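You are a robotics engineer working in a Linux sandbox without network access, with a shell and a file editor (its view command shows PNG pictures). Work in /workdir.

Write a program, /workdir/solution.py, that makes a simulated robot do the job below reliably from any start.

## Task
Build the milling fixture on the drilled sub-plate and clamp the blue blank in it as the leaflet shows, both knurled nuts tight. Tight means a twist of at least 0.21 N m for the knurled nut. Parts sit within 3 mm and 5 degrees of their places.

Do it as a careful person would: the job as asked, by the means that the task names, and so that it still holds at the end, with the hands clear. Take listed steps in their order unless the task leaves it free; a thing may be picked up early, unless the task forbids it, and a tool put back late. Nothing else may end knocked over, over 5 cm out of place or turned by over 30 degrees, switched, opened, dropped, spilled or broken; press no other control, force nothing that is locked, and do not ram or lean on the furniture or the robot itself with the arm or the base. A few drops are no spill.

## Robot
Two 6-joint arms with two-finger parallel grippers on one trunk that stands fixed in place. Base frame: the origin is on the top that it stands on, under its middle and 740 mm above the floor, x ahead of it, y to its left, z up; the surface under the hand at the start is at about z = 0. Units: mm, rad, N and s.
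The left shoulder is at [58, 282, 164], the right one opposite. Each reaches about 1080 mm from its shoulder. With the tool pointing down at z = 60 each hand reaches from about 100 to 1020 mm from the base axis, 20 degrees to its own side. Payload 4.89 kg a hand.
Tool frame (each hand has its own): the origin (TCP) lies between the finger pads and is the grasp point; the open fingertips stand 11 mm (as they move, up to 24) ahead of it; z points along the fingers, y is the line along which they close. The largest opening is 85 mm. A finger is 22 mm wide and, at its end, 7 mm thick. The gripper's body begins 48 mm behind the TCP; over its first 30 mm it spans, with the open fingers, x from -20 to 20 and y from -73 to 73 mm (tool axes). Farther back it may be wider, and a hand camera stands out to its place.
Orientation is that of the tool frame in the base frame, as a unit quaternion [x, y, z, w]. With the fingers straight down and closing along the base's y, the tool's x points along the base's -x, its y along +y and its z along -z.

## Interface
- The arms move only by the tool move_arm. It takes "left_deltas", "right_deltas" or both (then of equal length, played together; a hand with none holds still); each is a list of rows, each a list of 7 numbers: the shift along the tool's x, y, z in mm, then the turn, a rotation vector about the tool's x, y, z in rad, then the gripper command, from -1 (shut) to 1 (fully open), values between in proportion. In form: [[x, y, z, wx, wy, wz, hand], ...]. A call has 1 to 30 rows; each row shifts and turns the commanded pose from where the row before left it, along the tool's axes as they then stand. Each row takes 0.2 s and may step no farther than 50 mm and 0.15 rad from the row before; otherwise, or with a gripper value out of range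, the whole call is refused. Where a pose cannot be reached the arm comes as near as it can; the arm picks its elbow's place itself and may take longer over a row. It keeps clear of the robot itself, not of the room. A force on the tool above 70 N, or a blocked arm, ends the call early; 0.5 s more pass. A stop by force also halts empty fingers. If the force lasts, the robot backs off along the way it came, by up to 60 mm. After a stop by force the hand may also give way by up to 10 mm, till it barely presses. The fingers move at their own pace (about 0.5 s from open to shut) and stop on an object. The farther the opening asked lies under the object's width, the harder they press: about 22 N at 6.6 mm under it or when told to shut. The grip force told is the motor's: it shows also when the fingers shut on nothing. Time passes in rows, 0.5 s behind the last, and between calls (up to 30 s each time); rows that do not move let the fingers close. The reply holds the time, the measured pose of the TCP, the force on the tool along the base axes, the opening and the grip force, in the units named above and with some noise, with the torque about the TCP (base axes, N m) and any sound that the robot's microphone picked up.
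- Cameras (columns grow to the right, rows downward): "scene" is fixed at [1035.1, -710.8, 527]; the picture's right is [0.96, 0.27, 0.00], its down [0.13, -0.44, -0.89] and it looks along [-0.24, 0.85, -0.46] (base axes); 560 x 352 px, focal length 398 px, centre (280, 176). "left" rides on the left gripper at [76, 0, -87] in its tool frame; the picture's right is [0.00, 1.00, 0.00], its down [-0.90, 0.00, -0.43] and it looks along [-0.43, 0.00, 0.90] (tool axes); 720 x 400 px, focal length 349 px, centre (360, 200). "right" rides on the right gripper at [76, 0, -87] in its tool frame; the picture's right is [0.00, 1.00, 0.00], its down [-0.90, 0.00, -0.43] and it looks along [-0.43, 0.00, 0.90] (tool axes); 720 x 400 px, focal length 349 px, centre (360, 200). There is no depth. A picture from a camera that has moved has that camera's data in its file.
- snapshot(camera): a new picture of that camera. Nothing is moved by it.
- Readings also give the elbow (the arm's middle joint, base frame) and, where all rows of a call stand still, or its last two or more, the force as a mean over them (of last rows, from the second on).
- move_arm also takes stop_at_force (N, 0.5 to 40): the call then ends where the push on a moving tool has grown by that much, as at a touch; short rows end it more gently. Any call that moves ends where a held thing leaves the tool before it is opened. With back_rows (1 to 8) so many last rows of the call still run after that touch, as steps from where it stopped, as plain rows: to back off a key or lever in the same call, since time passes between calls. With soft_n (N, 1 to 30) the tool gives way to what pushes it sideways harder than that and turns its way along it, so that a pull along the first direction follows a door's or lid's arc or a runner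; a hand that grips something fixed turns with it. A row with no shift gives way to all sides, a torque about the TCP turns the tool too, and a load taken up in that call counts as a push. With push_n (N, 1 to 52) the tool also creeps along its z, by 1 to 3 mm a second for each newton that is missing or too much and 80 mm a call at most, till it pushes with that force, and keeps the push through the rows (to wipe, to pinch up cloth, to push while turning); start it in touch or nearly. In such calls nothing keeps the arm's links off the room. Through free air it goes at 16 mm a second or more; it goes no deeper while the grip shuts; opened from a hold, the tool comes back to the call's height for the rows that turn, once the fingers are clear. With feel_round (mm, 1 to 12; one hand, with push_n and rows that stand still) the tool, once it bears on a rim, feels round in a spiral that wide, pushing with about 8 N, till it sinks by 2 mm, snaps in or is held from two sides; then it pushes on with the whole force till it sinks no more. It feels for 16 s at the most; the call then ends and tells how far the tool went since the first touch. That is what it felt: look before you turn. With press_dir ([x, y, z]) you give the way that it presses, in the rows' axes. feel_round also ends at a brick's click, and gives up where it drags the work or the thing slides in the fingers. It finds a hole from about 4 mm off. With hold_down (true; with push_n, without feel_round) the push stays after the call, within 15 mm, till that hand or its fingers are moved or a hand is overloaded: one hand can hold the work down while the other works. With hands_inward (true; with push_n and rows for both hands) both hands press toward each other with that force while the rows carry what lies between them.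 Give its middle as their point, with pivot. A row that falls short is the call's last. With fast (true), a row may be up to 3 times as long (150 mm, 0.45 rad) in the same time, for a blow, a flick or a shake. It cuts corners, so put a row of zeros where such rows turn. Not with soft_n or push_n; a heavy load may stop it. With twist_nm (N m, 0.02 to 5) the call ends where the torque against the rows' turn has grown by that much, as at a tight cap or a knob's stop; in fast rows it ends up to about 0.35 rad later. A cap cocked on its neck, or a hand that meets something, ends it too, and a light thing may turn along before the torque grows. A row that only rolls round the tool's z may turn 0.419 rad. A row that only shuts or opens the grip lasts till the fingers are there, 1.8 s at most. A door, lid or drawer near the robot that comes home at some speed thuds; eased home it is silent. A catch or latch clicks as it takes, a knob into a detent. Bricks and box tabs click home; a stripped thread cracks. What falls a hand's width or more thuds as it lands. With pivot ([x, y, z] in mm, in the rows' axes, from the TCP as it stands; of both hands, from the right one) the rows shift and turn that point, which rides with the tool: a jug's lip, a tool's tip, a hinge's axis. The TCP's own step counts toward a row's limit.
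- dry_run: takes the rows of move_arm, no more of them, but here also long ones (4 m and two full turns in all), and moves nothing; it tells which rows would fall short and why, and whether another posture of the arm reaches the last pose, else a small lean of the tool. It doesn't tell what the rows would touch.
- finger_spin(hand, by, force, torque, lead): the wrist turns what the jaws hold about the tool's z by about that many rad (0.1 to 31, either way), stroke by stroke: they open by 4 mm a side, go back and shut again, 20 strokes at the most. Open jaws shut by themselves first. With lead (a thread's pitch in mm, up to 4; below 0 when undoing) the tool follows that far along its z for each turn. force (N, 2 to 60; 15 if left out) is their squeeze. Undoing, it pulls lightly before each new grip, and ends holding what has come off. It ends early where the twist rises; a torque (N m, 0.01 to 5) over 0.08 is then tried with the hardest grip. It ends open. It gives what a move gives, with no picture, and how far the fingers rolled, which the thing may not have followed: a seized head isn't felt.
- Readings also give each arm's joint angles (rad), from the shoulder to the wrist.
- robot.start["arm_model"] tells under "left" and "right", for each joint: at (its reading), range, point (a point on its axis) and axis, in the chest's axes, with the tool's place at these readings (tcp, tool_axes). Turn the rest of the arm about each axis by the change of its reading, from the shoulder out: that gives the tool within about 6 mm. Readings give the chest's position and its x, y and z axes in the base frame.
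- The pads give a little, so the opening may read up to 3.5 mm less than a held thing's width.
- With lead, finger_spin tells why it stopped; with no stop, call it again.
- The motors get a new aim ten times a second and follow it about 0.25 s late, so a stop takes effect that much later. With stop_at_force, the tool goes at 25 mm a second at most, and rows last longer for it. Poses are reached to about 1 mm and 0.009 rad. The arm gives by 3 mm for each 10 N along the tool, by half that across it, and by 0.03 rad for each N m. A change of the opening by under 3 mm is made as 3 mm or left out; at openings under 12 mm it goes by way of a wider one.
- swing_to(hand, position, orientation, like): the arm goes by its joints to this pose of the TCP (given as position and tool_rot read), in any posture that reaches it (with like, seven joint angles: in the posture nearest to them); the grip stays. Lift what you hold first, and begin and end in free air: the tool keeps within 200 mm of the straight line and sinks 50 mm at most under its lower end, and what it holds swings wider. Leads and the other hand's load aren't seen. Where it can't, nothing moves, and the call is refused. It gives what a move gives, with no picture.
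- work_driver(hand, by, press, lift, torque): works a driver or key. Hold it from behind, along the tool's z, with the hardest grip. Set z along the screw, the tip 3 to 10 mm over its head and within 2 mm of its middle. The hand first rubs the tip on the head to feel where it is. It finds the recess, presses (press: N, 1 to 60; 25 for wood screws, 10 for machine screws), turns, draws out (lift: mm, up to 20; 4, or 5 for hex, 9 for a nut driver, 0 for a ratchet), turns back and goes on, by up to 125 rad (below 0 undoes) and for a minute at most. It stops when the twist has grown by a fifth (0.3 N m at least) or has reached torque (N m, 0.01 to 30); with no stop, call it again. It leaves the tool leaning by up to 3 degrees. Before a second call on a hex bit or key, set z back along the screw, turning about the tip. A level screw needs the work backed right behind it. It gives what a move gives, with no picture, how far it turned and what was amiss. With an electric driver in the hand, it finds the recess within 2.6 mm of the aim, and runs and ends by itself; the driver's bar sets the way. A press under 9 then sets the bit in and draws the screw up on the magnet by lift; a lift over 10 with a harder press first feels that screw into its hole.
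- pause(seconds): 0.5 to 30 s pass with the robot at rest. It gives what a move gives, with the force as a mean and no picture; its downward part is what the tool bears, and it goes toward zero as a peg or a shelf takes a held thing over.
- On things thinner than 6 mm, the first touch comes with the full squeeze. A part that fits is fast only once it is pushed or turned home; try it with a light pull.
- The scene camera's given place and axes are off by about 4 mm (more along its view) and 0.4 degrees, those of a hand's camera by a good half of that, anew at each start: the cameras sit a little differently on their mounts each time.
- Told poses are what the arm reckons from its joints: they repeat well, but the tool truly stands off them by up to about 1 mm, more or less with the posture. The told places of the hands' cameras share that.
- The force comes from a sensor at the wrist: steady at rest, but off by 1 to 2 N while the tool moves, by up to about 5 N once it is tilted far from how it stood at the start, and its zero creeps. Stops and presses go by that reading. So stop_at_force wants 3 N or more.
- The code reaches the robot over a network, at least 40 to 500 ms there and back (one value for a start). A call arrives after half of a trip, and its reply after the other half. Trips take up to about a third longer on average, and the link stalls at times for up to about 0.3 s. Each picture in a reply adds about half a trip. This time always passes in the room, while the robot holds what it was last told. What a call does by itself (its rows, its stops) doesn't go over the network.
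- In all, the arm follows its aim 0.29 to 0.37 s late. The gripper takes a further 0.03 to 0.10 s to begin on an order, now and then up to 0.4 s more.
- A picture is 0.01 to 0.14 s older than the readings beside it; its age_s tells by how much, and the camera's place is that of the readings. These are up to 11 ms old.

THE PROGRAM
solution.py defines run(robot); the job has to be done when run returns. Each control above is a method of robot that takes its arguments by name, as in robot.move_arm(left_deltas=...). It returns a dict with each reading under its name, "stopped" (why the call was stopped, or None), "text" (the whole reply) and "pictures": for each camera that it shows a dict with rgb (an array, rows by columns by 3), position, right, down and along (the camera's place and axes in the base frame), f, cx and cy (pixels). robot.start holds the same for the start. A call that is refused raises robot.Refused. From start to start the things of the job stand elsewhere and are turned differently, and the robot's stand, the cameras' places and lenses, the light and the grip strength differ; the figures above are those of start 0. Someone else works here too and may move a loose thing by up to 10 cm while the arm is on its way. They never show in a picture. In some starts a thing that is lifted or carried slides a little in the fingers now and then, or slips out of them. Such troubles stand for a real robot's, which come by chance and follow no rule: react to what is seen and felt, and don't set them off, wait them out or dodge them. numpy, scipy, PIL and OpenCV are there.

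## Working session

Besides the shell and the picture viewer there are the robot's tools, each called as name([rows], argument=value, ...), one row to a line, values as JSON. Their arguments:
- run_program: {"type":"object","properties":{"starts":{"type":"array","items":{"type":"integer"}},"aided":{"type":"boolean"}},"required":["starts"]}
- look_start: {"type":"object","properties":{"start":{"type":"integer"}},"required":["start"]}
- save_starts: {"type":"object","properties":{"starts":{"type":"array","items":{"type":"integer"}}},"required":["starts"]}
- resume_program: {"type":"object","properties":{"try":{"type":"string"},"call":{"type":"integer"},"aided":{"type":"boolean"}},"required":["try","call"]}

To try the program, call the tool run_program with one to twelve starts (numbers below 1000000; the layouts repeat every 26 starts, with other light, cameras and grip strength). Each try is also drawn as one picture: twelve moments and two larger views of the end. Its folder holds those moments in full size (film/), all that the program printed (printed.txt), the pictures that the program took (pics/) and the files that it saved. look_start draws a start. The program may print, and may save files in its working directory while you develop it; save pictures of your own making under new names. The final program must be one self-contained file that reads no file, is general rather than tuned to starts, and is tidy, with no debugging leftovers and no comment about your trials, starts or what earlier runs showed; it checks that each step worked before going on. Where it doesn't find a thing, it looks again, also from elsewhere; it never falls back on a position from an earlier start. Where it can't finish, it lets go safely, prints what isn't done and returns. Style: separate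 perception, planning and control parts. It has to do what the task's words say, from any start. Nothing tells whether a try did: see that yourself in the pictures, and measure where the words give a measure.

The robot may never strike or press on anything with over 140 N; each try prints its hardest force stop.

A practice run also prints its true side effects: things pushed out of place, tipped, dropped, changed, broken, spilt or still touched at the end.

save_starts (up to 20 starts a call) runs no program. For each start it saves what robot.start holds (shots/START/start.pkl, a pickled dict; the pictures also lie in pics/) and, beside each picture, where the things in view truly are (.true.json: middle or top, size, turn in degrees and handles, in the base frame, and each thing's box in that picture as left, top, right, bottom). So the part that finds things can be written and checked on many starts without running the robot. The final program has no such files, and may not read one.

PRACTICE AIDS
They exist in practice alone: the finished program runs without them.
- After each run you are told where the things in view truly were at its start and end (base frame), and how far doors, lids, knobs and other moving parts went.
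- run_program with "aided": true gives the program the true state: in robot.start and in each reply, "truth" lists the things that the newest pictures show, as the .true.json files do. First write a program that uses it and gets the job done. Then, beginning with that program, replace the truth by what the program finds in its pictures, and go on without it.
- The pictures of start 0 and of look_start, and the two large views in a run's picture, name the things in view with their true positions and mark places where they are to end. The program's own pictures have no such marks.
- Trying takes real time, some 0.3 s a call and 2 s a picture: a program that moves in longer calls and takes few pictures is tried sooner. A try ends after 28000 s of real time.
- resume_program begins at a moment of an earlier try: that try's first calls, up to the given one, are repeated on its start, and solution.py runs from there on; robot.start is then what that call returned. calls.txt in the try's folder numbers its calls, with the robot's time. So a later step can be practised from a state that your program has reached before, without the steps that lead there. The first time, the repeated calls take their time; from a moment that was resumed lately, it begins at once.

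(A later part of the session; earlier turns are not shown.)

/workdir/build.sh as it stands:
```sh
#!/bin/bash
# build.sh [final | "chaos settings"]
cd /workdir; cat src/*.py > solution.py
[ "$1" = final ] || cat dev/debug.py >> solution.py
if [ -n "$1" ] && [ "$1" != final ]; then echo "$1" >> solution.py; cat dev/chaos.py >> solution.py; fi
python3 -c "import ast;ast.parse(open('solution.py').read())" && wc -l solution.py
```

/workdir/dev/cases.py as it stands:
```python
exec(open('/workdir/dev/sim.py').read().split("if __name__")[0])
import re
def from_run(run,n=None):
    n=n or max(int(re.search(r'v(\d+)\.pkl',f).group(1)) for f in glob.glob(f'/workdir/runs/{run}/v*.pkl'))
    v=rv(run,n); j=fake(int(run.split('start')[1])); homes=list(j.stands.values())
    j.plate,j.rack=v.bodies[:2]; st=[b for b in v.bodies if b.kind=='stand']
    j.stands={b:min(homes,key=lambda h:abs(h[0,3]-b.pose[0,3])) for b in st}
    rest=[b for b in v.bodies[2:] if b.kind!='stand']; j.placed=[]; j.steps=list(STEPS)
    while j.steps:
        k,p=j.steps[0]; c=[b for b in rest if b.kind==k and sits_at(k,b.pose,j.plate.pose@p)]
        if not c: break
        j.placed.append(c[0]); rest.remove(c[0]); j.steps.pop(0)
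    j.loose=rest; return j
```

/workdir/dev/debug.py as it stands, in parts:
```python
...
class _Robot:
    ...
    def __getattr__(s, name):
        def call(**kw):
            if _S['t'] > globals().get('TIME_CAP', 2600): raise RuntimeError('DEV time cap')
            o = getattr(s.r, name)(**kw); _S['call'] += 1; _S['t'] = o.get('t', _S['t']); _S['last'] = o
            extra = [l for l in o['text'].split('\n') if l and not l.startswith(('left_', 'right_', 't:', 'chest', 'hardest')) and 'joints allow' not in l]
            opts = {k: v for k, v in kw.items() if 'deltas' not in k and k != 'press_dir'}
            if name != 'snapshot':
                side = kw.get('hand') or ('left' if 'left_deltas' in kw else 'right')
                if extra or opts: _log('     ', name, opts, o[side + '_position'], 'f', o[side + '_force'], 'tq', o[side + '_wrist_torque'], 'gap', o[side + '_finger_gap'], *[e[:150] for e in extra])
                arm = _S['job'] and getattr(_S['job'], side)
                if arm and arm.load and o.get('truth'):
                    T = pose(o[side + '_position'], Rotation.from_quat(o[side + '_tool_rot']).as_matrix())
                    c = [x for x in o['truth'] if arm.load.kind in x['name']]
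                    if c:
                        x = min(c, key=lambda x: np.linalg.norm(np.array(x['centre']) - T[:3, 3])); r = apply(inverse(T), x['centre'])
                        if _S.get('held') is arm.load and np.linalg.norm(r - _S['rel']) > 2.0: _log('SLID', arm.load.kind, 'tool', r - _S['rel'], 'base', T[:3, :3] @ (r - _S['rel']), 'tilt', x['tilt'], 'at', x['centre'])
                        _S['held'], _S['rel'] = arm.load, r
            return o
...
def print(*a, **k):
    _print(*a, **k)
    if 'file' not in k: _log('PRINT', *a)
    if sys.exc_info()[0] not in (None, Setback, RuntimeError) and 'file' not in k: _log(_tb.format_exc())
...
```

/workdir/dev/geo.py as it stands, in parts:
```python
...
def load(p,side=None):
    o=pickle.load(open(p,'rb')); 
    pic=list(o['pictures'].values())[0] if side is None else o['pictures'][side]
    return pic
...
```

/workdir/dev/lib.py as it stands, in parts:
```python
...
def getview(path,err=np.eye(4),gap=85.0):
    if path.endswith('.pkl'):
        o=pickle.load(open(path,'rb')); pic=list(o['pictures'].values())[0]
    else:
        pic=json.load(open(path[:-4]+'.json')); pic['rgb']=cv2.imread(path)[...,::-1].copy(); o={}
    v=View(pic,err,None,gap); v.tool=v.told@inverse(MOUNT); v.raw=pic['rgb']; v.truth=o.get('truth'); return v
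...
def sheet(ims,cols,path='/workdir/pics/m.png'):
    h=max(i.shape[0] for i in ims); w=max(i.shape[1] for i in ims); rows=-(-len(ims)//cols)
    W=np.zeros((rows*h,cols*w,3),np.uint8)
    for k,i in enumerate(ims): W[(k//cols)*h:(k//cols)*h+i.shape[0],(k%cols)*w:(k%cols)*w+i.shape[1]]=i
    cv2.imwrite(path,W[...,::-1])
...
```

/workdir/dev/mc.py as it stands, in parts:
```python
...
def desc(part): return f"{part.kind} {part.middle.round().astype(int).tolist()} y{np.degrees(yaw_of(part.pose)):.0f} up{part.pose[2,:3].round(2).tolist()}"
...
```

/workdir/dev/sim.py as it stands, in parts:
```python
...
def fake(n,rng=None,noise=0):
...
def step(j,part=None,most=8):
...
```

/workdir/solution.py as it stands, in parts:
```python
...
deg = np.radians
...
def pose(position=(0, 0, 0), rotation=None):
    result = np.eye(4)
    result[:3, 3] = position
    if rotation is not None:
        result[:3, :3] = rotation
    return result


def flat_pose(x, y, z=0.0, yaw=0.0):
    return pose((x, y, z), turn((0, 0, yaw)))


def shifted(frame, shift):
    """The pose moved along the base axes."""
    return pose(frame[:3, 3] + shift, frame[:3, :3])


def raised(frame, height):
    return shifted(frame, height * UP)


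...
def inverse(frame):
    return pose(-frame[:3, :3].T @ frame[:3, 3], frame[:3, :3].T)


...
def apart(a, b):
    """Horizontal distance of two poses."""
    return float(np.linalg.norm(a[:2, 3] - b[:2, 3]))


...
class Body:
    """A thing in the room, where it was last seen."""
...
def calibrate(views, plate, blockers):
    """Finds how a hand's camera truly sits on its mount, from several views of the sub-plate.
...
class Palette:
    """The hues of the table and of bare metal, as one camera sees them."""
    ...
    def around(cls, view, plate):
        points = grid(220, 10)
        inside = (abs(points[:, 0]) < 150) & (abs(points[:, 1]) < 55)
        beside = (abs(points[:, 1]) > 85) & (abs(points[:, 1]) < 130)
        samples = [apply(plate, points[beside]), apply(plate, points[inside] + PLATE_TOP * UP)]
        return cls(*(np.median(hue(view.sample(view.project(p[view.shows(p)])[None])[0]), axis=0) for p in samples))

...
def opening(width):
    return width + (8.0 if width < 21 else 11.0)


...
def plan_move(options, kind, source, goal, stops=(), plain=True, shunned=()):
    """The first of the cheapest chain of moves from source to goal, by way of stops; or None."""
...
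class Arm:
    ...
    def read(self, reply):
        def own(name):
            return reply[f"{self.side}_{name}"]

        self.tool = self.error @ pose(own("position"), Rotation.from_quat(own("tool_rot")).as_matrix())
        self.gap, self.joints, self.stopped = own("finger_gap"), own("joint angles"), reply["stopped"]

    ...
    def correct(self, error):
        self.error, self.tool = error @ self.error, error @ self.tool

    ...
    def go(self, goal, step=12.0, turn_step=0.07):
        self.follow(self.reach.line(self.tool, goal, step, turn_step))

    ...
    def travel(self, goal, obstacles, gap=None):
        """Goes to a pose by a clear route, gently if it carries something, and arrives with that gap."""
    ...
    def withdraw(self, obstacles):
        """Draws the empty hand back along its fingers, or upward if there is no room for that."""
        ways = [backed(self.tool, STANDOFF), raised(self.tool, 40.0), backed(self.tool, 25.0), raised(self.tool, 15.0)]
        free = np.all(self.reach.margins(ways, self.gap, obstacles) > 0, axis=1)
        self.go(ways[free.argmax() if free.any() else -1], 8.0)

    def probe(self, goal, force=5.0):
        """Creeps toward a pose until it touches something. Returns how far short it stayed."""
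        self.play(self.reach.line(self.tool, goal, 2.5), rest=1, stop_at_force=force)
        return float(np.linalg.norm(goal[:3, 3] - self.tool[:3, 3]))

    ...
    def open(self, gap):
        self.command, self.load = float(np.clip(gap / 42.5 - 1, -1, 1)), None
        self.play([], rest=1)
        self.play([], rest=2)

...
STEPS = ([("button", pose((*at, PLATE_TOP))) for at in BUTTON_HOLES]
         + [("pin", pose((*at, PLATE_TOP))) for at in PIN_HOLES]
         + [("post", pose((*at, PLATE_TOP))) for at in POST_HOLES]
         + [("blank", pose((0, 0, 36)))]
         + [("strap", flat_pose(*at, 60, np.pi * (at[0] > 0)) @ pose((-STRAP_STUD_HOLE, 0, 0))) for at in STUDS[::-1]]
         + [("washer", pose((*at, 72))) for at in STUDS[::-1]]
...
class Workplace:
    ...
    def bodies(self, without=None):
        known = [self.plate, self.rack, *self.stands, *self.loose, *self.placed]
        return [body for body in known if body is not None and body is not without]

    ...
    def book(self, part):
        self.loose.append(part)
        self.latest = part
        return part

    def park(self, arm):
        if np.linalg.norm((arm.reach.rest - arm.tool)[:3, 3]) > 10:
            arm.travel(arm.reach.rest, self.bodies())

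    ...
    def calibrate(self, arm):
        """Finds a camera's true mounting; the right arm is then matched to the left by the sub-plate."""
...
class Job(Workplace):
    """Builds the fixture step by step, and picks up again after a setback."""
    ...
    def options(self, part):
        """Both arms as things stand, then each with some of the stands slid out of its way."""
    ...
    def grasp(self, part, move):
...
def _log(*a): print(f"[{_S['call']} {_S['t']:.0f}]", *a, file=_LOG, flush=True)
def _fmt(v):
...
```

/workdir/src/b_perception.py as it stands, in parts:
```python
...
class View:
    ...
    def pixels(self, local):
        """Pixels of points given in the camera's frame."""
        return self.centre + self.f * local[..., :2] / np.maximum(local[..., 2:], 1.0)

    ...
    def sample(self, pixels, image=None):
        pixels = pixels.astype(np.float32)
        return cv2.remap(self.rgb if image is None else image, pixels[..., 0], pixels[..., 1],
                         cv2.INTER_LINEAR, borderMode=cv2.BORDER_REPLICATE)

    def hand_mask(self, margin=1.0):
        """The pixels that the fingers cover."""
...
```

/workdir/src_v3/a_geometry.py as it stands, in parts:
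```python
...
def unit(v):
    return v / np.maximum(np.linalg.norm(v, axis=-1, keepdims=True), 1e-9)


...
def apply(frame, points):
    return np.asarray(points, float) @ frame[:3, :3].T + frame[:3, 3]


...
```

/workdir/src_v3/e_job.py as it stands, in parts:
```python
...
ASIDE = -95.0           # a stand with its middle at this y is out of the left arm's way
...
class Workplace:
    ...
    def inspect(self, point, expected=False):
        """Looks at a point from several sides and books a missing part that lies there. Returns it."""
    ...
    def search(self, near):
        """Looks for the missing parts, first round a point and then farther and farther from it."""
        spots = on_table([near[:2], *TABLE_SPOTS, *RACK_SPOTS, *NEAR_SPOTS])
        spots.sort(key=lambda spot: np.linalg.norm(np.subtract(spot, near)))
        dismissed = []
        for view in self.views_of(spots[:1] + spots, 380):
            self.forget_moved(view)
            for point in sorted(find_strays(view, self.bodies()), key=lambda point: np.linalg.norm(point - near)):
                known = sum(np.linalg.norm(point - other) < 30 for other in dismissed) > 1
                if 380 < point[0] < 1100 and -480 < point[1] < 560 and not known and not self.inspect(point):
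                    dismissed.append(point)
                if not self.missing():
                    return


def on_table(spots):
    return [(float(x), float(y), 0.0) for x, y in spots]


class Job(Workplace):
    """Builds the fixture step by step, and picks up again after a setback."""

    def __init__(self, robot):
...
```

```bash
cd /workdir && export OMP_NUM_THREADS=1 && cat > /tmp/a.py <<'E'
exec(open('/workdir/dev/lib.py').read())
P='/workdir/runs/033_start13/pics/'
plate=flat_pose(835,110,0,np.pi/2); out={}
for side,ns in (('left',(38,41,45,49)),('right',(63,66,70,74))):
    V=[getview(f'{P}{n:03d}_{side}.png') for n in ns]
    e,f,q=calibrate(V,plate,[]); V[0].camera=V[0].told@e; pal=Palette.around(V[0],f); out[side]=(e.tolist(),f.tolist(),pal.table.tolist(),pal.metal.tolist())
h='''
# ---- DEV edge test
CAL=%r
MODEL=%r
_run2=run
def run(robot):
    class W:
        Refused=robot.Refused
        def __getattr__(s,n): return getattr(robot,n)
    w=W(); st=dict(robot.start); st['pictures']={s:robot.snapshot(camera=s)['pictures'][s] for s in ('left','right')}
    st['arm_model']=MODEL; st.setdefault('chest position',[-0.1,0.1,164.1]); w.start=st
    _run2(w)
def _survey(j):
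    j.plate=Body('plate',np.array(CAL['left'][1])); j.rack=Body('rack',flat_pose(840,-190,0,np.pi/2))
    for a in (j.left,j.right):
        e,f,t,m=map(np.array,CAL[a.side]); a.mount_error=e; a.palette=Palette(t,m); a.correct(j.plate.pose@inverse(f))
    j.left.command=j.left.gap/42.5-1
    for x,y,yaw in ((561,48,5),(214,110,180)): j.stands[Body('stand',flat_pose(x,-95,0,deg(yaw)))]=flat_pose(x,y,0,deg(yaw))
    for k,p in STEPS[:7]: j.placed.append(Body(k,j.plate.pose@p))
    j.steps=j.steps[7:]; j.holes=[b.pose for b in j.placed]
    for k,x,y,yaw in (('blank',986,38,114),('strap',724,389,234),('strap',705,282,269),('washer',858,318,0),('washer',838,453,0),('nut',978,282,0),('nut',940,336,0)):
        j.loose.append(Body(k,flat_pose(x,y,0,deg(yaw))))
Job.survey=_survey
_do=Job.do_step; _todo={'strap':(1062,400,80),'washer':(1064,330,0),'nut':(1060,420,0)}
def _do2(j,kind,goal):
    if kind in _todo:
        x,y,yaw=_todo.pop(kind); part=min((b for b in j.loose if b.kind==kind),key=lambda b:apart(b.pose,goal)); far=flat_pose(x,y,0,deg(yaw))
        m=plan_move(j.options(part),kind,part.pose,far,[],False); _log('EDGE',kind,_fmt(m))
        if m:
            arm=m.option.arm; j.grasp(part,m); arm.go(raised(arm.tool,25.0),5.0); home=m.goal@inverse(arm.load.pose)
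            arm.travel(raised(home,20),j.bodies()); arm.probe(raised(home,-3)); arm.open(opening(arm.width)); arm.withdraw(j.bodies()+[Body(kind,far)]); j.park(arm)
            j.book(Body(kind,shifted(far,(-80,0,0))))
    return _do(j,kind,goal)
Job.do_step=_do2
'''%(out,json.loads(json.dumps(pickle.load(open('/workdir/shots/0/start.pkl','rb'))['arm_model'],default=lambda a:a.tolist())))
open('/workdir/dev/edge.txt','w').write(h)
E
python3 /tmp/a.py; ./build.sh; cat dev/edge.txt >> solution.py; python3 -c "import ast;ast.parse(open('/workdir/solution.py').read())"
```

```text
2250 solution.py
```

resume_program(try="033_start13", call=326, aided=true)

```text
start 13: the program ran to its end; ended at 1642 s after 320 calls; force stops 0; side effects: none; picture: runs/035_start13/film.png
truly, at the start (base frame, mm): heel post middle [815.0, -256.0, 34.0], turned -180.0 degrees; heel post middle [815.0, -212.0, 34.0], turned -180.0 degrees; locating pin middle [815.0, -168.0, 26.0], turned -180.0 degrees; locating pin middle [815.0, -124.0, 26.0], turned -180.0 degrees; rest button middle [865.0, -256.0, 18.0], turned -180.0 degrees; rest button middle [865.0, -212.0, 18.0], turned -180.0 degrees; rest button middle [865.0, -168.0, 18.0], turned -180.0 degrees; milling blank middle [986.0, 38.0, 12.0], turned 114.0 degrees; strap clamp middle [724.0, 389.0, 6.0], turned 54.0 degrees; thick washer middle [858.0, 318.0, 4.0], turned -167.0 degrees; strap clamp middle [705.0, 282.0, 6.0], turned 89.0 degrees; thick washer middle [838.0, 453.0, 4.0], turned -148.0 degrees; knurled nut middle [978.0, 282.0, 9.0], turned 178.0 degrees; knurled nut middle [940.0, 336.0, 9.0], turned 156.0 degrees; leaflet middle [561.0, 48.0, 133.0], turned 95.0 degrees; leaflet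 middle [214.0, 110.0, 133.0], turned -90.0 degrees
truly, at the end (base frame, mm): heel post middle [835.0, -18.0, 40.0], turned -121.0 degrees; heel post middle [835.0, 238.0, 40.0], turned 126.0 degrees; rest button middle [819.0, 52.0, 24.0], turned 165.0 degrees; milling blank middle [835.0, 110.0, 48.0], turned 89.0 degrees; strap clamp middle [836.0, 207.0, 66.0], turned 90.0 degrees; thick washer middle [835.0, 17.0, 76.0], turned -179.0 degrees; strap clamp middle [836.0, 13.0, 66.0], turned -91.0 degrees; thick washer middle [835.0, 201.0, 76.0], turned -164.0 degrees; knurled nut middle [835.0, 18.0, 89.0], turned 121.0 degrees; knurled nut middle [835.0, 202.0, 89.0], turned 117.0 degrees
Trying again: the blank is not where it was.
Trying again: the left arm was stopped on its way: stopped in row 5 (left hand): the held thing left the tool; the commanded pose is now the measured one.
Trying again: the washer is not where it was.
Done: the fixture is built and both nuts are tight.
```

```bash
cd /workdir && grep -E "EDGE|PRINT|SLID|identify|> search|> inspect|> grasp|> shove" runs/035_start13/log.txt | cut -c1-210
```

```text
[0 0] > grasp  blank[986.  38.   0.]y114.0t0.0 M(carry left c6.2 w54 lean -38>-37 tip[-7.5  0.   8.4] to [834.  109.8  36. ]y90.0t0.0)
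[2 652] PRINT Trying again: the blank is not where it was.
[3 655] > search  [986.  38.  12.]
[8 663] > inspect  [1006.1  124.4    8. ]
[17 682]    identify => ([1005.   118.9   -0.1]y114.5t0.0 0.72) (v3 v4 v5)blank mid[1005.   118.9   11.9]TRUTH [1006.0, 119.0, 12.0] y114.0 t0 z[0.0, 24.0] 18.0s
[17 682] > grasp  blank[1005.   118.9   -0.1]y114.5t0.0 M(carry left c6.1 w54 lean -38>-37 tip[-7.5  0.   8.4] to [834.  109.8  36. ]y90.0t0.0)
[28 724] SLID blank tool [-20.9 -16.7  51.5] base [ 21.5  -6.7 -53.5] tilt 0 at [981.0, 126.0, 12.0]
[28 724] PRINT Trying again: the left arm was stopped on its way: stopped in row 5 (left hand): the held thing left the tool; the commanded pose is now the measured one.
[31 729] > search  [957.1 137.8   0. ]
[36 735] > inspect  [982.7 123.    8. ]
[45 750]    identify => ([980.4 126.   -0. ]y113.9t0.0 0.75) (v8 v9 v10)blank mid[980.4 126.   12. ]TRUTH [981.0, 126.0, 12.0] y114.0 t0 z[0.0, 24.0] 12.6s
[45 750] > grasp  blank[980.4 126.   -0. ]y113.9t0.0 M(carry left c6.6 w54 lean 23>22 tip[5.  0.  5.8] to [834.  109.8  36. ]y-90.0t0.0)
[67 800] EDGE strap None
[67 800] > grasp  strap[705. 282.   0.]y-91.0t0.0 M(carry left c5.2 w26 lean 0>-0 tip[-6.   0.   1.5] to [833.9  12.8  60. ]y90.0t0.0)
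[92 869] > grasp  strap[724. 389.   0.]y-126.0t0.0 M(carry left c4.6 w26 lean 0>0 tip[-6.   0.   1.5] to [834.  206.8  60. ]y-90.0t0.0)
[113 909] EDGE washer M(carry left c7.2 w23 lean -30>-30 tip[-6.3  0.   7.1] to [1064.  330.    0.]y150.0t0.0)
[113 909] > grasp  washer[858. 318.   0.]y0.0t0.0 M(carry left c7.2 w23 lean -30>-30 tip[-6.3  0.   7.1] to [1064.  330.    0.]y150.0t0.0)
[132 952] > grasp  washer[984. 330.   0.]y0.0t0.0 M(carry left c6.2 w23 lean 8>8 tip[-0.1  0.   3. ] to [833.9  17.8  72. ]y165.0t0.0)
[134 956] PRINT Trying again: the washer is not where it was.
[135 960] > search  [984. 330.   4.]
[140 966] > inspect  [1061.8  329.8    8. ]
[149 978]    identify => ([1063.2  330.2    0. ]y-108.4t0.0 0.52) (v23 v24 v25)washer mid[1063.2  330.2    4. ]TRUTH [1064.0, 330.0, 4.0] y-92.0 t0 z[0.0, 8.0] 3.0s
[149 978] > grasp  washer[1063.2  330.2    0. ]y-108.4t0.0 M(carry left c7.3 w23 lean -30>-30 tip[-6.3  0.   7.1] to [833.9  17.8  72. ]y75.0t0.0)
[169 1020] > grasp  washer[838. 453.   0.]y0.0t0.0 M(carry left c4.6 w23 lean 0>0 tip[0.  0.  1.5] to [834.  201.8  72. ]y-0.0t0.0)
[190 1058] EDGE nut None
[190 1058] > grasp  nut[978. 282.   0.]y0.0t0.0 M(carry left c9.4 w30 lean 8>8 tip[-0.9  0.   4.6] to [825. 320.   0.]y180.0t0.0)
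[214 1104] > grasp  nut[823.6 318.6  -0. ]y-180.0t0.0 M(carry left c4.4 w30 lean -0>0 tip[0.  0.  4.5] to [833.9  17.8  80. ]y-15.0t0.0)
[240 1324] > grasp  nut[940. 336.   0.]y0.0t0.0 M(carry left c4.2 w30 lean 0>0 tip[0.  0.  4.5] to [834.  201.8  80. ]y-0.0t0.0)
[256 1353] SLID nut tool [-1.7 -0.3  1.7] base [ 1.7 -0.3 -1.7] tilt 0 at [835.0, 202.0, 96.0]
[259 1426] SLID nut tool [ 2.  -0.   0.6] base [ 1.9  0.7 -0.5] tilt 0 at [835.0, 202.0, 93.0]
[318 1642] PRINT Done: the fixture is built and both nuts are tight.
```

```bash
cd /workdir && export OMP_NUM_THREADS=1 && cat > /tmp/a.py <<'E'
exec(open('/workdir/dev/lib.py').read())
# top-down mosaic of the table from all search views
acc=np.zeros((450,750,3)); w=np.zeros((450,750,1))
X,Y=np.meshgrid(np.arange(450)*2+300.,np.arange(750)*2-600.,indexing='ij'); P=np.stack([X,Y,0*X],-1)
for f in sorted(glob.glob('/workdir/runs/033_start13/pics/*_[lr]*.png')):
    n=int(f.split('/')[-1][:3])
    if not(n<60 or 379<=n<650): continue
    v=getview(f); L=apply(inverse(v.camera),P.reshape(-1,3)); px=v.pixels(L).reshape(450,750,2)
    ok=(L[:,2].reshape(450,750)>50)&np.all((px>0)&(px<v.size-1),-1)&(v.sample(px,v.hand_mask(8).astype(np.float32))<.5)
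    wt=ok*(unit(v.eye-P)[...,2]**16); acc+=v.sample(px)*wt[...,None]; w+=wt[...,None]
im=(acc/np.maximum(w,1e-12)).astype(np.uint8)
for y in range(-500,900,100): cv2.putText(im,str(y),((y+600)//2-10,12),0,.35,(255,255,0),1)
for x in range(400,1200,100): cv2.putText(im,str(x),(0,(x-300)//2),0,.35,(255,255,0),1)
sheet([cv2.resize(im,None,fx=1.4,fy=1.4)],1)
E
python3 /tmp/a.py; cat > /tmp/d.py <<'E'
exec(open('/workdir/dev/mc.py').read().split("if __name__")[0])
for kind,x,y,yaw in [('nut',1062,y,0) for y in (170,260,420,520)]+[('nut',900,570,0),('nut',1040,560,0),('washer',1066,170,0),('washer',1000,560,0),('strap',900,480,20),('strap',700,520,90),('strap',545,400,60),('strap',560,420,150),('strap',660,200,90)]:
    j=fake(3)
    while True:
        k,place=j.steps[0]; goal=j.plate.pose@place; part=min((b for b in j.loose if b.kind==k),key=lambda b:apart(b.pose,goal))
        if k==kind: break
        part.pose=goal; j.loose.remove(part); j.placed.append(part); j.steps.pop(0)
    for s in j.stands: s.pose=shifted(s.pose,(0,ASIDE-s.pose[1,3],0))
    part.pose=flat_pose(x,y,0,deg(yaw)); print(desc(part)[:28],step(j,part).split(': ')[1][:150],flush=True)
E
python3 /tmp/d.py
```

```text
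nut [1062, 170, 9] y0 up[0.0 l c10.6 w30 -38>-38 [725, 240, 0]t0 7s | l c4.5 w30 0>0 [835, 18, 80]t0 1s
nut [1062, 260, 9] y0 up[0.0 l c10.4 w30 -38>-38 [725, 240, 0]t0 7s | l c4.5 w30 0>0 [835, 18, 80]t0 1s
nut [1062, 420, 9] y0 up[0.0 l c10.2 w30 -30>-30 [725, 240, 0]t0 5s | l c4.5 w30 0>0 [835, 18, 80]t0 1s
nut [1062, 520, 9] y0 up[0.0 l c10.3 w30 -30>-30 [725, 240, 0]t0 5s | l c4.5 w30 0>0 [835, 18, 80]t0 1s
nut [900, 570, 9] y0 up[0.0, l c4.5 w30 0>0 [835, 18, 80]t0 1s
nut [1040, 560, 9] y0 up[0.0 l c10.1 w30 -30>-30 [725, 240, 0]t0 5s | l c4.5 w30 0>0 [835, 18, 80]t0 1s
washer [1066, 170, 4] y0 up[ l c8.1 w23 -53>-53 [835, 18, 72]t0 1s
washer [1000, 560, 4] y0 up[ l c6.7 w23 15>15 [835, 18, 72]t0 0s
strap [900, 480, 6] y20 up[0 l c5.2 w26 0>0 [835, 13, 60]t0 2s
strap [700, 520, 6] y90 up[0 l c5.3 w26 0>0 [835, 13, 60]t0 1s
strap [545, 400, 6] y60 up[0 l c5.3 w26 0>0 [835, 13, 60]t0 2s
strap [560, 420, 6] y150 up[ l c5.2 w26 0>0 [835, 13, 60]t0 1s
strap [660, 200, 6] y90 up[0 l c5.3 w26 0>0 [835, 13, 60]t0 1s
```

View /workdir/pics/m.png

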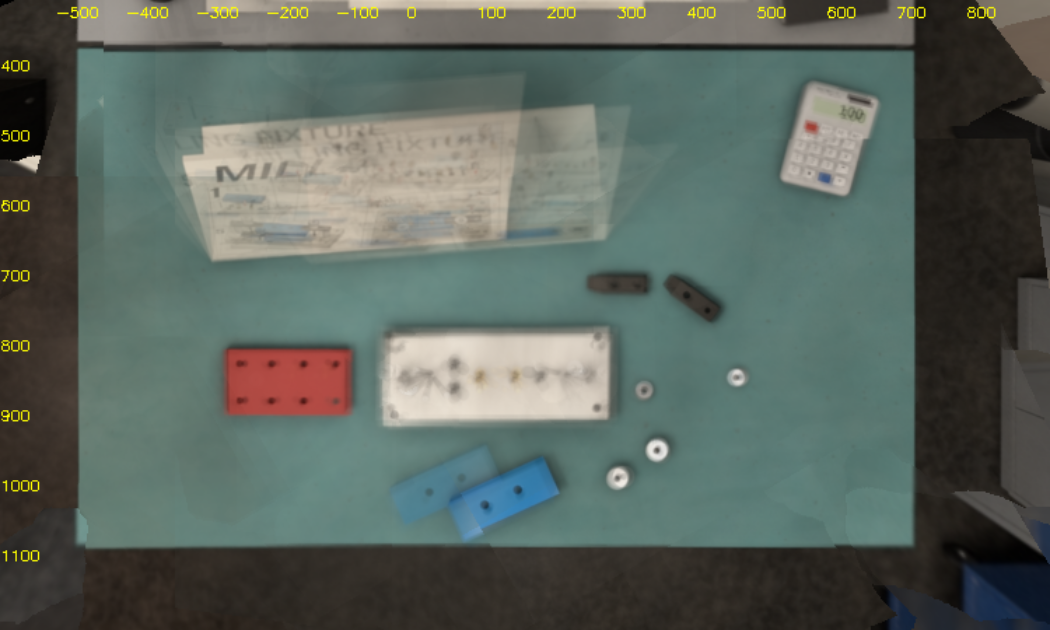

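```bash
cd /workdir && python3 - <<'E'
p='src/e_job.py'; s=open(p).read()
s=s.replace("if 380 < point[0] < 1100 and -480 < point[1] < 560 and not known and not self.inspect(point):","if is_over_table(point) and not known and not self.inspect(point):")
s=s.replace('''def on_table(spots):
    return [(float(x), float(y), 0.0) for x, y in spots]
''','''def on_table(spots):
    return [(float(x), float(y), 0.0) for x, y in spots]


def is_over_table(point):
    return 380 < point[0] < 1100 and -500 < point[1] < 720
''')
open(p,'w').write(s)
E
sed -i "s/'TIME_CAP', 2600/'TIME_CAP', 3400/" dev/debug.py; ./build.sh
```

```text
2254 solution.py
```

run_program(starts=[182,183,184,185,186,187,188,189,190,191,192,194], aided=true)

```text
start 182: the program ran to its end; ended at 1634 s after 668 calls; force stops 0; side effects: none; picture: runs/036_start182/film.png
truly, at the start (base frame, mm): heel post middle [815.0, -256.0, 34.0], turned -180.0 degrees; heel post middle [815.0, -212.0, 34.0], turned -180.0 degrees; locating pin middle [815.0, -168.0, 26.0], turned -180.0 degrees; locating pin middle [815.0, -124.0, 26.0], turned -180.0 degrees; rest button middle [865.0, -256.0, 18.0], turned -180.0 degrees; rest button middle [865.0, -212.0, 18.0], turned -180.0 degrees; rest button middle [865.0, -168.0, 18.0], turned -180.0 degrees; milling blank middle [993.0, 107.0, 12.0], turned 75.0 degrees; strap clamp middle [723.0, 313.0, 6.0], turned 121.0 degrees; thick washer middle [933.0, 344.0, 4.0], turned 153.0 degrees; strap clamp middle [828.0, 408.0, 6.0], turned 97.0 degrees; thick washer middle [930.0, 389.0, 4.0], turned 177.0 degrees; knurled nut middle [1000.0, 360.0, 9.0], turned -153.0 degrees; knurled nut middle [953.0, 289.0, 9.0], turned 158.0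 degrees; leaflet middle [547.0, 125.0, 133.0], turned 83.0 degrees; calculator middle [500.0, 580.0, 10.0], turned 76.0 degrees
truly, at the end (base frame, mm): heel post middle [835.0, -18.0, 40.0], turned -119.0 degrees; heel post middle [835.0, 238.0, 40.0], turned -179.0 degrees; rest button middle [819.0, 52.0, 24.0], turned 60.0 degrees; rest button middle [851.0, 52.0, 24.0], turned -35.0 degrees; milling blank middle [835.0, 109.0, 48.0], turned 90.0 degrees; strap clamp middle [834.0, 13.0, 66.0], turned -89.0 degrees; thick washer middle [835.0, 18.0, 76.0], turned 139.0 degrees; strap clamp middle [835.0, 206.0, 66.0], turned 90.0 degrees; thick washer middle [834.0, 202.0, 76.0], turned 177.0 degrees; knurled nut middle [835.0, 202.0, 89.0], turned 14.0 degrees; knurled nut middle [835.0, 18.0, 89.0], turned 110.0 degrees
Trying again: the right arm was stopped on its way: stopped in row 4 (right hand): the held thing left the tool; the commanded pose is now the measured one.
Trying again: the left arm was stopped on its way: stopped in row 8 (left hand): the held thing left the tool; the commanded pose is now the measured one.
Trying again: the left arm was stopped on its way: stopped in row 6 (left hand): the held thing left the tool; the commanded pose is now the measured one.
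Done: the fixture is built and both nuts are tight.

start 183: the program ran to its end; ended at 1315 s after 542 calls; force stops 0; side effects: none; picture: runs/036_start183/film.png
truly, at the start (base frame, mm): heel post middle [815.0, -256.0, 34.0], turned -180.0 degrees; heel post middle [815.0, -212.0, 34.0], turned -180.0 degrees; locating pin middle [815.0, -168.0, 26.0], turned -180.0 degrees; locating pin middle [815.0, -124.0, 26.0], turned -180.0 degrees; rest button middle [865.0, -256.0, 18.0], turned -180.0 degrees; rest button middle [865.0, -212.0, 18.0], turned -180.0 degrees; rest button middle [865.0, -168.0, 18.0], turned -180.0 degrees; milling blank middle [973.0, 156.0, 12.0], turned 102.0 degrees; strap clamp middle [706.0, 395.0, 6.0], turned 58.0 degrees; thick washer middle [934.0, 335.0, 4.0], turned 163.0 degrees; strap clamp middle [723.0, 273.0, 6.0], turned 85.0 degrees; thick washer middle [981.0, 397.0, 4.0], turned 173.0 degrees; knurled nut middle [825.0, 389.0, 9.0], turned 167.0 degrees; knurled nut middle [829.0, 442.0, 9.0], turned -173.0 degrees; leaflet middle [565.0, 113.0, 133.0], turned 91.0 degrees
truly, at the end (base frame, mm): heel post middle [835.0, -18.0, 40.0], turned -120.0 degrees; rest button middle [819.0, 52.0, 24.0], turned 45.0 degrees; rest button middle [851.0, 52.0, 24.0], turned 120.0 degrees; milling blank middle [835.0, 109.0, 48.0], turned 90.0 degrees; strap clamp middle [835.0, 206.0, 66.0], turned 90.0 degrees; thick washer middle [835.0, 17.0, 76.0], turned 95.0 degrees; strap clamp middle [835.0, 14.0, 66.0], turned -90.0 degrees; thick washer middle [835.0, 201.0, 76.0], turned 172.0 degrees; knurled nut middle [835.0, 18.0, 89.0], turned 94.0 degrees; knurled nut middle [835.0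, 202.0, 89.0], turned 125.0 degrees
truly, parts that move: brown mailer tuck flap turns from 90 (shut) to 0 (open) degrees: -0 at the start, -0 to -0 on the way, -0 at the end
Trying again: the blank is not where it was.
Trying again: the left arm was stopped on its way: stopped in row 5 (left hand): the held thing left the tool; the commanded pose is now the measured one.
Done: the fixture is built and both nuts are tight.

start 184: the program ran to its end; ended at 1361 s after 568 calls; force stops 0; side effects: none; picture: runs/036_start184/film.png
truly, at the start (base frame, mm): heel post middle [815.0, -256.0, 34.0], turned -180.0 degrees; heel post middle [815.0, -212.0, 34.0], turned -180.0 degrees; locating pin middle [815.0, -168.0, 26.0], turned -180.0 degrees; locating pin middle [815.0, -124.0, 26.0], turned -180.0 degrees; rest button middle [865.0, -256.0, 18.0], turned -180.0 degrees; rest button middle [865.0, -212.0, 18.0], turned -180.0 degrees; rest button middle [865.0, -168.0, 18.0], turned -180.0 degrees; milling blank middle [1019.0, 117.0, 12.0], turned 89.0 degrees; strap clamp middle [611.0, 284.0, 6.0], turned 53.0 degrees; thick washer middle [981.0, 224.0, 4.0], turned 170.0 degrees; strap clamp middle [816.0, 387.0, 6.0], turned 95.0 degrees; thick washer middle [964.0, 386.0, 4.0], turned 155.0 degrees; knurled nut middle [942.0, 329.0, 9.0], turned -172.0 degrees; knurled nut middle [983.0, 442.0, 9.0], turned -144.0 degrees; leaflet middle [550.0, -20.0, 133.0], turned 78.0 degrees; leaflet middle [214.0, 110.0, 133.0], turned -90.0 degrees
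truly, at the end (base frame, mm): heel post middle [835.0, -18.0, 40.0], turned -59.0 degrees; heel post middle [835.0, 238.0, 40.0], turned 129.0 degrees; rest button middle [819.0, 52.0, 24.0], turned 45.0 degrees; milling blank middle [835.0, 109.0, 48.0], turned 90.0 degrees; strap clamp middle [835.0, 13.0, 66.0], turned -90.0 degrees; thick washer middle [835.0, 18.0, 76.0], turned 171.0 degrees; strap clamp middle [836.0, 207.0, 66.0], turned 90.0 degrees; thick washer middle [836.0, 202.0, 76.0], turned 155.0 degrees; knurled nut middle [835.0, 18.0, 89.0], turned 129.0 degrees; knurled nut middle [835.0, 202.0, 89.0], turned 173.0 degrees
truly, parts that move: brown mailer tuck flap turns from 90 (shut) to 0 (open) degrees: -0 at the start, -0 to -0 on the way, -0 at the end
Trying again: the left arm was stopped on its way: stopped in row 12 (left hand): the held thing left the tool; the commanded pose is now the measured one.
Done: the fixture is built and both nuts are tight.

start 185: the program ran to its end; ended at 1609 s after 649 calls; force stops 0; side effects: none; picture: runs/036_start185/film.png
truly, at the start (base frame, mm): heel post middle [815.0, -256.0, 34.0], turned -180.0 degrees; heel post middle [815.0, -212.0, 34.0], turned -180.0 degrees; locating pin middle [815.0, -168.0, 26.0], turned -180.0 degrees; locating pin middle [815.0, -124.0, 26.0], turned -180.0 degrees; rest button middle [865.0, -256.0, 18.0], turned -180.0 degrees; rest button middle [865.0, -212.0, 18.0], turned -180.0 degrees; rest button middle [865.0, -168.0, 18.0], turned -180.0 degrees; milling blank middle [1003.0, 89.0, 12.0], turned 79.0 degrees; strap clamp middle [734.0, 387.0, 6.0], turned 105.0 degrees; thick washer middle [867.0, 330.0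, 4.0], turned -165.0 degrees; strap clamp middle [797.0, 420.0, 6.0], turned 97.0 degrees; thick washer middle [937.0, 317.0, 4.0], turned 176.0 degrees; knurled nut middle [959.0, 250.0, 9.0], turned -144.0 degrees; knurled nut middle [971.0, 429.0, 9.0], turned -178.0 degrees; leaflet middle [574.0, 6.0, 133.0], turned 72.0 degrees; leaflet middle [214.0, 110.0, 133.0], turned -90.0 degrees
truly, at the end (base frame, mm): heel post middle [835.0, -18.0, 40.0], turned -58.0 degrees; heel post middle [835.0, 238.0, 40.0], turned -29.0 degrees; rest button middle [819.0, 52.0, 24.0], turned 45.0 degrees; rest button middle [851.0, 52.0, 24.0], turned 122.0 degrees; milling blank middle [834.0, 110.0, 48.0], turned 90.0 degrees; strap clamp middle [835.0, 13.0, 66.0], turned -90.0 degrees; thick washer middle [835.0, 17.0, 76.0], turned -180.0 degrees; strap clamp middle [835.0, 207.0, 66.0], turned 91.0 degrees; thick washer middle [835.0, 202.0, 76.0], turned 175.0 degrees; knurled nut middle [835.0, 18.0, 89.0], turned 159.0 degrees; knurled nut middle [835.0, 202.0, 89.0], turned 121.0 degrees
truly, parts that move: brown mailer tuck flap turns from 90 (shut) to 0 (open) degrees: -0 at the start, -0 to -0 on the way, -0 at the end
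Trying again: the right arm was stopped on its way: stopped in row 6 (right hand): the held thing left the tool; the commanded pose is now the measured one.
Trying again: the fingers missed the pin.
Done: the fixture is built and both nuts are tight.

start 186: the simulator could not run this start; take another

start 187: the program ran to its end; ended at 1413 s after 515 calls; force stops 0; side effects: none; picture: runs/036_start187/film.png
truly, at the start (base frame, mm): heel post middle [815.0, -256.0, 34.0], turned -180.0 degrees; heel post middle [815.0, -212.0, 34.0], turned -180.0 degrees; locating pin middle [815.0, -168.0, 26.0], turned -180.0 degrees; locating pin middle [815.0, -124.0, 26.0], turned -180.0 degrees; rest button middle [865.0, -256.0, 18.0], turned -180.0 degrees; rest button middle [865.0, -212.0, 18.0], turned -180.0 degrees; rest button middle [865.0, -168.0, 18.0], turned -180.0 degrees; milling blank middle [963.0, 129.0, 12.0], turned 106.0 degrees; strap clamp middle [758.0, 391.0, 6.0], turned 104.0 degrees; thick washer middle [952.0, 254.0, 4.0], turned -175.0 degrees; strap clamp middle [829.0, 362.0, 6.0], turned 90.0 degrees; thick washer middle [876.0, 332.0, 4.0], turned 144.0 degrees; knurled nut middle [948.0, 334.0, 9.0], turned 145.0 degrees; knurled nut middle [1035.0, 398.0, 9.0], turned 178.0 degrees; leaflet middle [576.0, 22.0, 133.0], turned 77.0 degrees; leaflet middle [214.0, 110.0, 133.0], turned -90.0 degrees
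truly, at the end (base frame, mm): heel post middle [835.0, -18.0, 40.0], turned -58.0 degrees; heel post middle [835.0, 238.0, 40.0], turned -178.0 degrees; rest button middle [819.0, 52.0, 24.0], turned 61.0 degrees; milling blank middle [835.0, 109.0, 48.0], turned 90.0 degrees; strap clamp middle [835.0, 207.0, 66.0], turned 90.0 degrees; thick washer middle [835.0, 18.0, 76.0], turned 171.0 degrees; strap clamp middle [835.0, 14.0, 66.0], turned -90.0 degrees; thick washer middle [835.0, 202.0, 76.0], turned 144.0 degrees; knurled nut middle [835.0, 18.0, 89.0], turned 84.0 degrees; knurled nut middle [835.0, 202.0, 89.0], turned -32.0 degrees
truly, parts that move: brown mailer tuck flap turns from 90 (shut) to 0 (open) degrees: -0 at the start, -0 to -0 on the way, -0 at the end
Done: the fixture is built and both nuts are tight.

start 188: the program ran to its end; ended at 1630 s after 580 calls; force stops 0; side effects: none; picture: runs/036_start188/film.png
truly, at the start (base frame, mm): heel post middle [815.0, -256.0, 34.0], turned -180.0 degrees; heel post middle [815.0, -212.0, 34.0], turned -180.0 degrees; locating pin middle [815.0, -168.0, 26.0], turned -180.0 degrees; locating pin middle [815.0, -124.0, 26.0], turned -180.0 degrees; rest button middle [865.0, -256.0, 18.0], turned -180.0 degrees; rest button middle [865.0, -212.0, 18.0], turned -180.0 degrees; rest button middle [865.0, -168.0, 18.0], turned -180.0 degrees; milling blank middle [985.0, 13.0, 12.0], turned 128.0 degrees; strap clamp middle [744.0, 370.0, 6.0], turned 98.0 degrees; thick washer middle [800.0, 318.0, 4.0], turned 161.0 degrees; strap clamp middle [801.0, 395.0, 6.0], turned 100.0 degrees; thick washer middle [893.0, 402.0, 4.0], turned -142.0 degrees; knurled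 nut middle [939.0, 331.0, 9.0], turned 166.0 degrees; knurled nut middle [957.0, 438.0, 9.0], turned -175.0 degrees; leaflet middle [515.0, 18.0, 133.0], turned 82.0 degrees; calculator middle [500.0, 580.0, 10.0], turned 76.0 degrees
truly, at the end (base frame, mm): heel post middle [835.0, -18.0, 40.0], turned -120.0 degrees; heel post middle [835.0, 238.0, 40.0], turned -180.0 degrees; rest button middle [819.0, 52.0, 24.0], turned 62.0 degrees; milling blank middle [835.0, 109.0, 48.0], turned 91.0 degrees; strap clamp middle [835.0, 14.0, 66.0], turned -90.0 degrees; thick washer middle [835.0, 18.0, 76.0], turned 147.0 degrees; strap clamp middle [835.0, 207.0, 66.0], turned 88.0 degrees; thick washer middle [835.0, 202.0, 76.0], turned -158.0 degrees; knurled nut middle [835.0, 18.0, 89.0], turned 92.0 degrees; knurled nut middle [835.0, 202.0, 89.0], turned 120.0 degrees
truly, parts that move: brown mailer tuck flap turns from 90 (shut) to 0 (open) degrees: -0 at the start, -0 to -0 on the way, -0 at the end
Trying again: the pin has slipped out of the fingers.
Done: the fixture is built and both nuts are tight.

start 189: the program ran to its end; ended at 1812 s after 752 calls; force stops 0; side effects: none; picture: runs/036_start189/film.png
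truly, at the start (base frame, mm): heel post middle [815.0, -256.0, 34.0], turned -180.0 degrees; heel post middle [815.0, -212.0, 34.0], turned -180.0 degrees; locating pin middle [815.0, -168.0, 26.0], turned -180.0 degrees; locating pin middle [815.0, -124.0, 26.0], turned -180.0 degrees; rest button middle [865.0, -256.0, 18.0], turned -180.0 degrees; rest button middle [865.0, -212.0, 18.0], turned -180.0 degrees; rest button middle [865.0, -168.0, 18.0], turned -180.0 degrees; milling blank middle [960.0, 73.0, 12.0], turned 97.0 degrees; strap clamp middle [627.0, 344.0, 6.0], turned 99.0 degrees; thick washer middle [953.0, 317.0, 4.0], turned -172.0 degrees; strap clamp middle [741.0, 301.0, 6.0], turned 82.0 degrees; thick washer middle [980.0, 391.0, 4.0], turned -142.0 degrees; knurled nut middle [965.0, 257.0, 9.0], turned 179.0 degrees; knurled nut middle [818.0, 453.0, 9.0], turned 163.0 degrees; leaflet middle [620.0, -17.0, 133.0], turned 88.0 degrees
truly, at the end (base frame, mm): heel post middle [835.0, -18.0, 40.0], turned -59.0 degrees; heel post middle [835.0, 238.0, 40.0], turned 179.0 degrees; rest button middle [819.0, 52.0, 24.0], turned -75.0 degrees; milling blank middle [835.0, 111.0, 48.0], turned 90.0 degrees; strap clamp middle [835.0, 207.0, 66.0], turned 90.0 degrees; thick washer middle [835.0, 18.0, 76.0], turned 173.0 degrees; strap clamp middle [835.0, 14.0, 66.0], turned -90.0 degrees; thick washer middle [835.0, 202.0, 76.0], turned -141.0 degrees; knurled nut middle [835.0, 18.0, 89.0], turned 113.0 degrees; knurled nut middle [835.0, 202.0, 89.0], turned 92.0 degrees
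truly, parts that move: brown mailer tuck flap turns from 90 (shut) to 0 (open) degrees: -0 at the start, -0 to -0 on the way, -0 at the end
Trying again: the right arm was stopped on its way: stopped in row 5 (right hand): the held thing left the tool; the commanded pose is now the measured one.
Trying again: the fingers met something on their way to the button.
Trying again: the left arm was stopped on its way: stopped in row 6 (left hand): the held thing left the tool; the commanded pose is now the measured one.
Done: the fixture is built and both nuts are tight.

start 190: the program ran to its end; ended at 1408 s after 564 calls; force stops 0; side effects: none; picture: runs/036_start190/film.png
truly, at the start (base frame, mm): heel post middle [815.0, -256.0, 34.0], turned -180.0 degrees; heel post middle [815.0, -212.0, 34.0], turned -180.0 degrees; locating pin middle [815.0, -168.0, 26.0], turned -180.0 degrees; locating pin middle [815.0, -124.0, 26.0], turned -180.0 degrees; rest button middle [865.0, -256.0, 18.0], turned -180.0 degrees; rest button middle [865.0, -212.0, 18.0], turned -180.0 degrees; rest button middle [865.0, -168.0, 18.0], turned -180.0 degrees; milling blank middle [1001.0, 38.0, 12.0], turned 80.0 degrees; strap clamp middle [740.0, 361.0, 6.0], turned 75.0 degrees; thick washer middle [886.0, 357.0, 4.0], turned -150.0 degrees; strap clamp middle [823.0, 364.0, 6.0], turned 78.0 degrees; thick washer middle [941.0, 423.0, 4.0], turned 165.0 degrees; knurled nut middle [942.0, 314.0, 9.0], turned -177.0 degrees; knurled nut middle [988.0, 400.0, 9.0], turned -177.0 degrees; leaflet middle [580.0, 209.0, 133.0], turned 84.0 degrees; leaflet middle [214.0, 110.0, 133.0], turned -90.0 degrees
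truly, at the end (base frame, mm): heel post middle [835.0, -18.0, 40.0], turned -60.0 degrees; heel post middle [835.0, 238.0, 40.0], turned 129.0 degrees; rest button middle [819.0, 52.0, 24.0], turned 60.0 degrees; milling blank middle [835.0, 109.0, 48.0], turned 90.0 degrees; strap clamp middle [835.0, 207.0, 66.0], turned 91.0 degrees; thick washer middle [836.0, 18.0, 76.0], turned -165.0 degrees; strap clamp middle [835.0, 14.0, 66.0], turned -90.0 degrees; thick washer middle [836.0, 202.0, 76.0], turned 150.0 degrees; knurled nut middle [835.0, 18.0, 89.0], turned 126.0 degrees; knurled nut middle [835.0, 202.0, 89.0], turned 139.0 degrees; leaflet middle [580.0, 213.0, 133.0], turned 84.0 degrees
truly, parts that move: brown mailer tuck flap turns from 90 (shut) to 0 (open) degrees: -0 at the start, -0 to -0 on the way, -0 at the end
Trying again: no clear way for the left arm.
Done: the fixture is built and both nuts are tight.

start 191: the program ran to its end; ended at 1551 s after 593 calls; force stops 0; side effects: none; picture: runs/036_start191/film.png
truly, at the start (base frame, mm): heel post middle [815.0, -256.0, 34.0], turned -180.0 degrees; heel post middle [815.0, -212.0, 34.0], turned -180.0 degrees; locating pin middle [815.0, -168.0, 26.0], turned -180.0 degrees; locating pin middle [815.0, -124.0, 26.0], turned -180.0 degrees; rest button middle [865.0, -256.0, 18.0], turned -180.0 degrees; rest button middle [865.0, -212.0, 18.0], turned -180.0 degrees; rest button middle [865.0, -168.0, 18.0], turned -180.0 degrees; milling blank middle [1011.0, 159.0, 12.0], turned 109.0 degrees; strap clamp middle [735.0, 345.0, 6.0], turned 102.0 degrees; thick washer middle [806.0, 307.0, 4.0], turned 164.0 degrees; strap clamp middle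 [824.0, 393.0, 6.0], turned 97.0 degrees; thick washer middle [910.0, 401.0, 4.0], turned -177.0 degrees; knurled nut middle [965.0, 327.0, 9.0], turned 166.0 degrees; knurled nut middle [900.0, 461.0, 9.0], turned 165.0 degrees; leaflet middle [543.0, 19.0, 133.0], turned 99.0 degrees; leaflet middle [214.0, 110.0, 133.0], turned -90.0 degrees
truly, at the end (base frame, mm): heel post middle [835.0, -18.0, 40.0], turned -120.0 degrees; heel post middle [835.0, 238.0, 40.0], turned -180.0 degrees; rest button middle [819.0, 52.0, 24.0], turned 60.0 degrees; milling blank middle [834.0, 110.0, 48.0], turned 90.0 degrees; strap clamp middle [835.0, 12.0, 66.0], turned -90.0 degrees; thick washer middle [835.0, 17.0, 76.0], turned -180.0 degrees; strap clamp middle [835.0, 206.0, 66.0], turned 91.0 degrees; thick washer middle [835.0, 201.0, 76.0], turned 168.0 degrees; knurled nut middle [835.0, 18.0, 89.0], turned 106.0 degrees; knurled nut middle [835.0, 202.0, 89.0], turned 111.0 degrees
truly, parts that move: brown mailer tuck flap turns from 90 (shut) to 0 (open) degrees: -0 at the start, -0 to -0 on the way, -0 at the end
Done: the fixture is built and both nuts are tight.

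start 192: the program ran to its end; ended at 1422 s after 528 calls; force stops 0; side effects: none; picture: runs/036_start192/film.png
truly, at the start (base frame, mm): heel post middle [815.0, -256.0, 34.0], turned -180.0 degrees; heel post middle [815.0, -212.0, 34.0], turned -180.0 degrees; locating pin middle [815.0, -168.0, 26.0], turned -180.0 degrees; locating pin middle [815.0, -124.0, 26.0], turned -180.0 degrees; rest button middle [865.0, -256.0, 18.0], turned -180.0 degrees; rest button middle [865.0, -212.0, 18.0], turned -180.0 degrees; rest button middle [865.0, -168.0, 18.0], turned -180.0 degrees; milling blank middle [967.0, 17.0, 12.0], turned 92.0 degrees; strap clamp middle [753.0, 384.0, 6.0], turned 76.0 degrees; thick washer middle [927.0, 302.0, 4.0], turned 149.0 degrees; strap clamp middle [815.0, 335.0, 6.0], turned 90.0 degrees; thick washer middle [858.0, 356.0, 4.0], turned 157.0 degrees; knurled nut middle [979.0, 287.0, 9.0], turned -150.0 degrees; knurled nut middle [859.0, 464.0, 9.0], turned -178.0 degrees; leaflet middle [624.0, 82.0, 133.0], turned 85.0 degrees; leaflet middle [214.0, 110.0, 133.0], turned -90.0 degrees
truly, at the end (base frame, mm): heel post middle [835.0, -18.0, 40.0], turned -59.0 degrees; heel post middle [835.0, 238.0, 40.0], turned 180.0 degrees; rest button middle [819.0, 52.0, 24.0], turned -180.0 degrees; milling blank middle [835.0, 110.0, 48.0], turned 90.0 degrees; strap clamp middle [835.0, 207.0, 66.0], turned 90.0 degrees; thick washer middle [836.0, 18.0, 76.0], turned 133.0 degrees; strap clamp middle [835.0, 12.0, 66.0], turned -90.0 degrees; thick washer middle [836.0, 202.0, 76.0], turned 158.0 degrees; knurled nut middle [835.0, 18.0, 89.0], turned 149.0 degrees; knurled nut middle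 [835.0, 202.0, 89.0], turned 122.0 degrees
truly, parts that move: brown mailer tuck flap turns from 90 (shut) to 0 (open) degrees: -0 at the start, -0 to -0 on the way, -0 at the end
Done: the fixture is built and both nuts are tight.

start 194: the program ran to its end; ended at 1581 s after 540 calls; force stops 0; side effects: none; picture: runs/036_start194/film.png
truly, at the start (base frame, mm): heel post middle [815.0, -256.0, 34.0], turned -180.0 degrees; heel post middle [815.0, -212.0, 34.0], turned -180.0 degrees; locating pin middle [815.0, -168.0, 26.0], turned -180.0 degrees; locating pin middle [815.0, -124.0, 26.0], turned -180.0 degrees; rest button middle [865.0, -256.0, 18.0], turned -180.0 degrees; rest button middle [865.0, -212.0, 18.0], turned -180.0 degrees; rest button middle [865.0, -168.0, 18.0], turned -180.0 degrees; milling blank middle [996.0, 49.0, 12.0], turned 111.0 degrees; strap clamp middle [702.0, 396.0, 6.0], turned 96.0 degrees; thick washer middle [945.0, 253.0, 4.0], turned 151.0 degrees; strap clamp middle [779.0, 412.0, 6.0], turned 64.0 degrees; thick washer middle [879.0, 374.0, 4.0], turned 169.0 degrees; knurled nut middle [1043.0, 327.0, 9.0], turned 177.0 degrees; knurled nut middle [960.0, 341.0, 9.0], turned 151.0 degrees; leaflet middle [551.0, 127.0, 133.0], turned 87.0 degrees; leaflet middle [214.0, 110.0, 133.0], turned -90.0 degrees
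truly, at the end (base frame, mm): heel post middle [835.0, -18.0, 40.0], turned -120.0 degrees; heel post middle [835.0, 238.0, 40.0], turned 166.0 degrees; rest button middle [819.0, 52.0, 24.0], turned 45.0 degrees; milling blank middle [835.0, 109.0, 48.0], turned 90.0 degrees; strap clamp middle [836.0, 207.0, 66.0], turned 90.0 degrees; thick washer middle [835.0, 18.0, 76.0], turned 135.0 degrees; strap clamp middle [836.0, 13.0, 66.0], turned -90.0 degrees; thick washer middle [835.0, 202.0, 76.0], turned 168.0 degrees; knurled nut middle [835.0, 202.0, 89.0], turned -23.0 degrees; knurled nut middle [835.0, 18.0, 89.0], turned 91.0 degrees
Done: the fixture is built and both nuts are tight.
```

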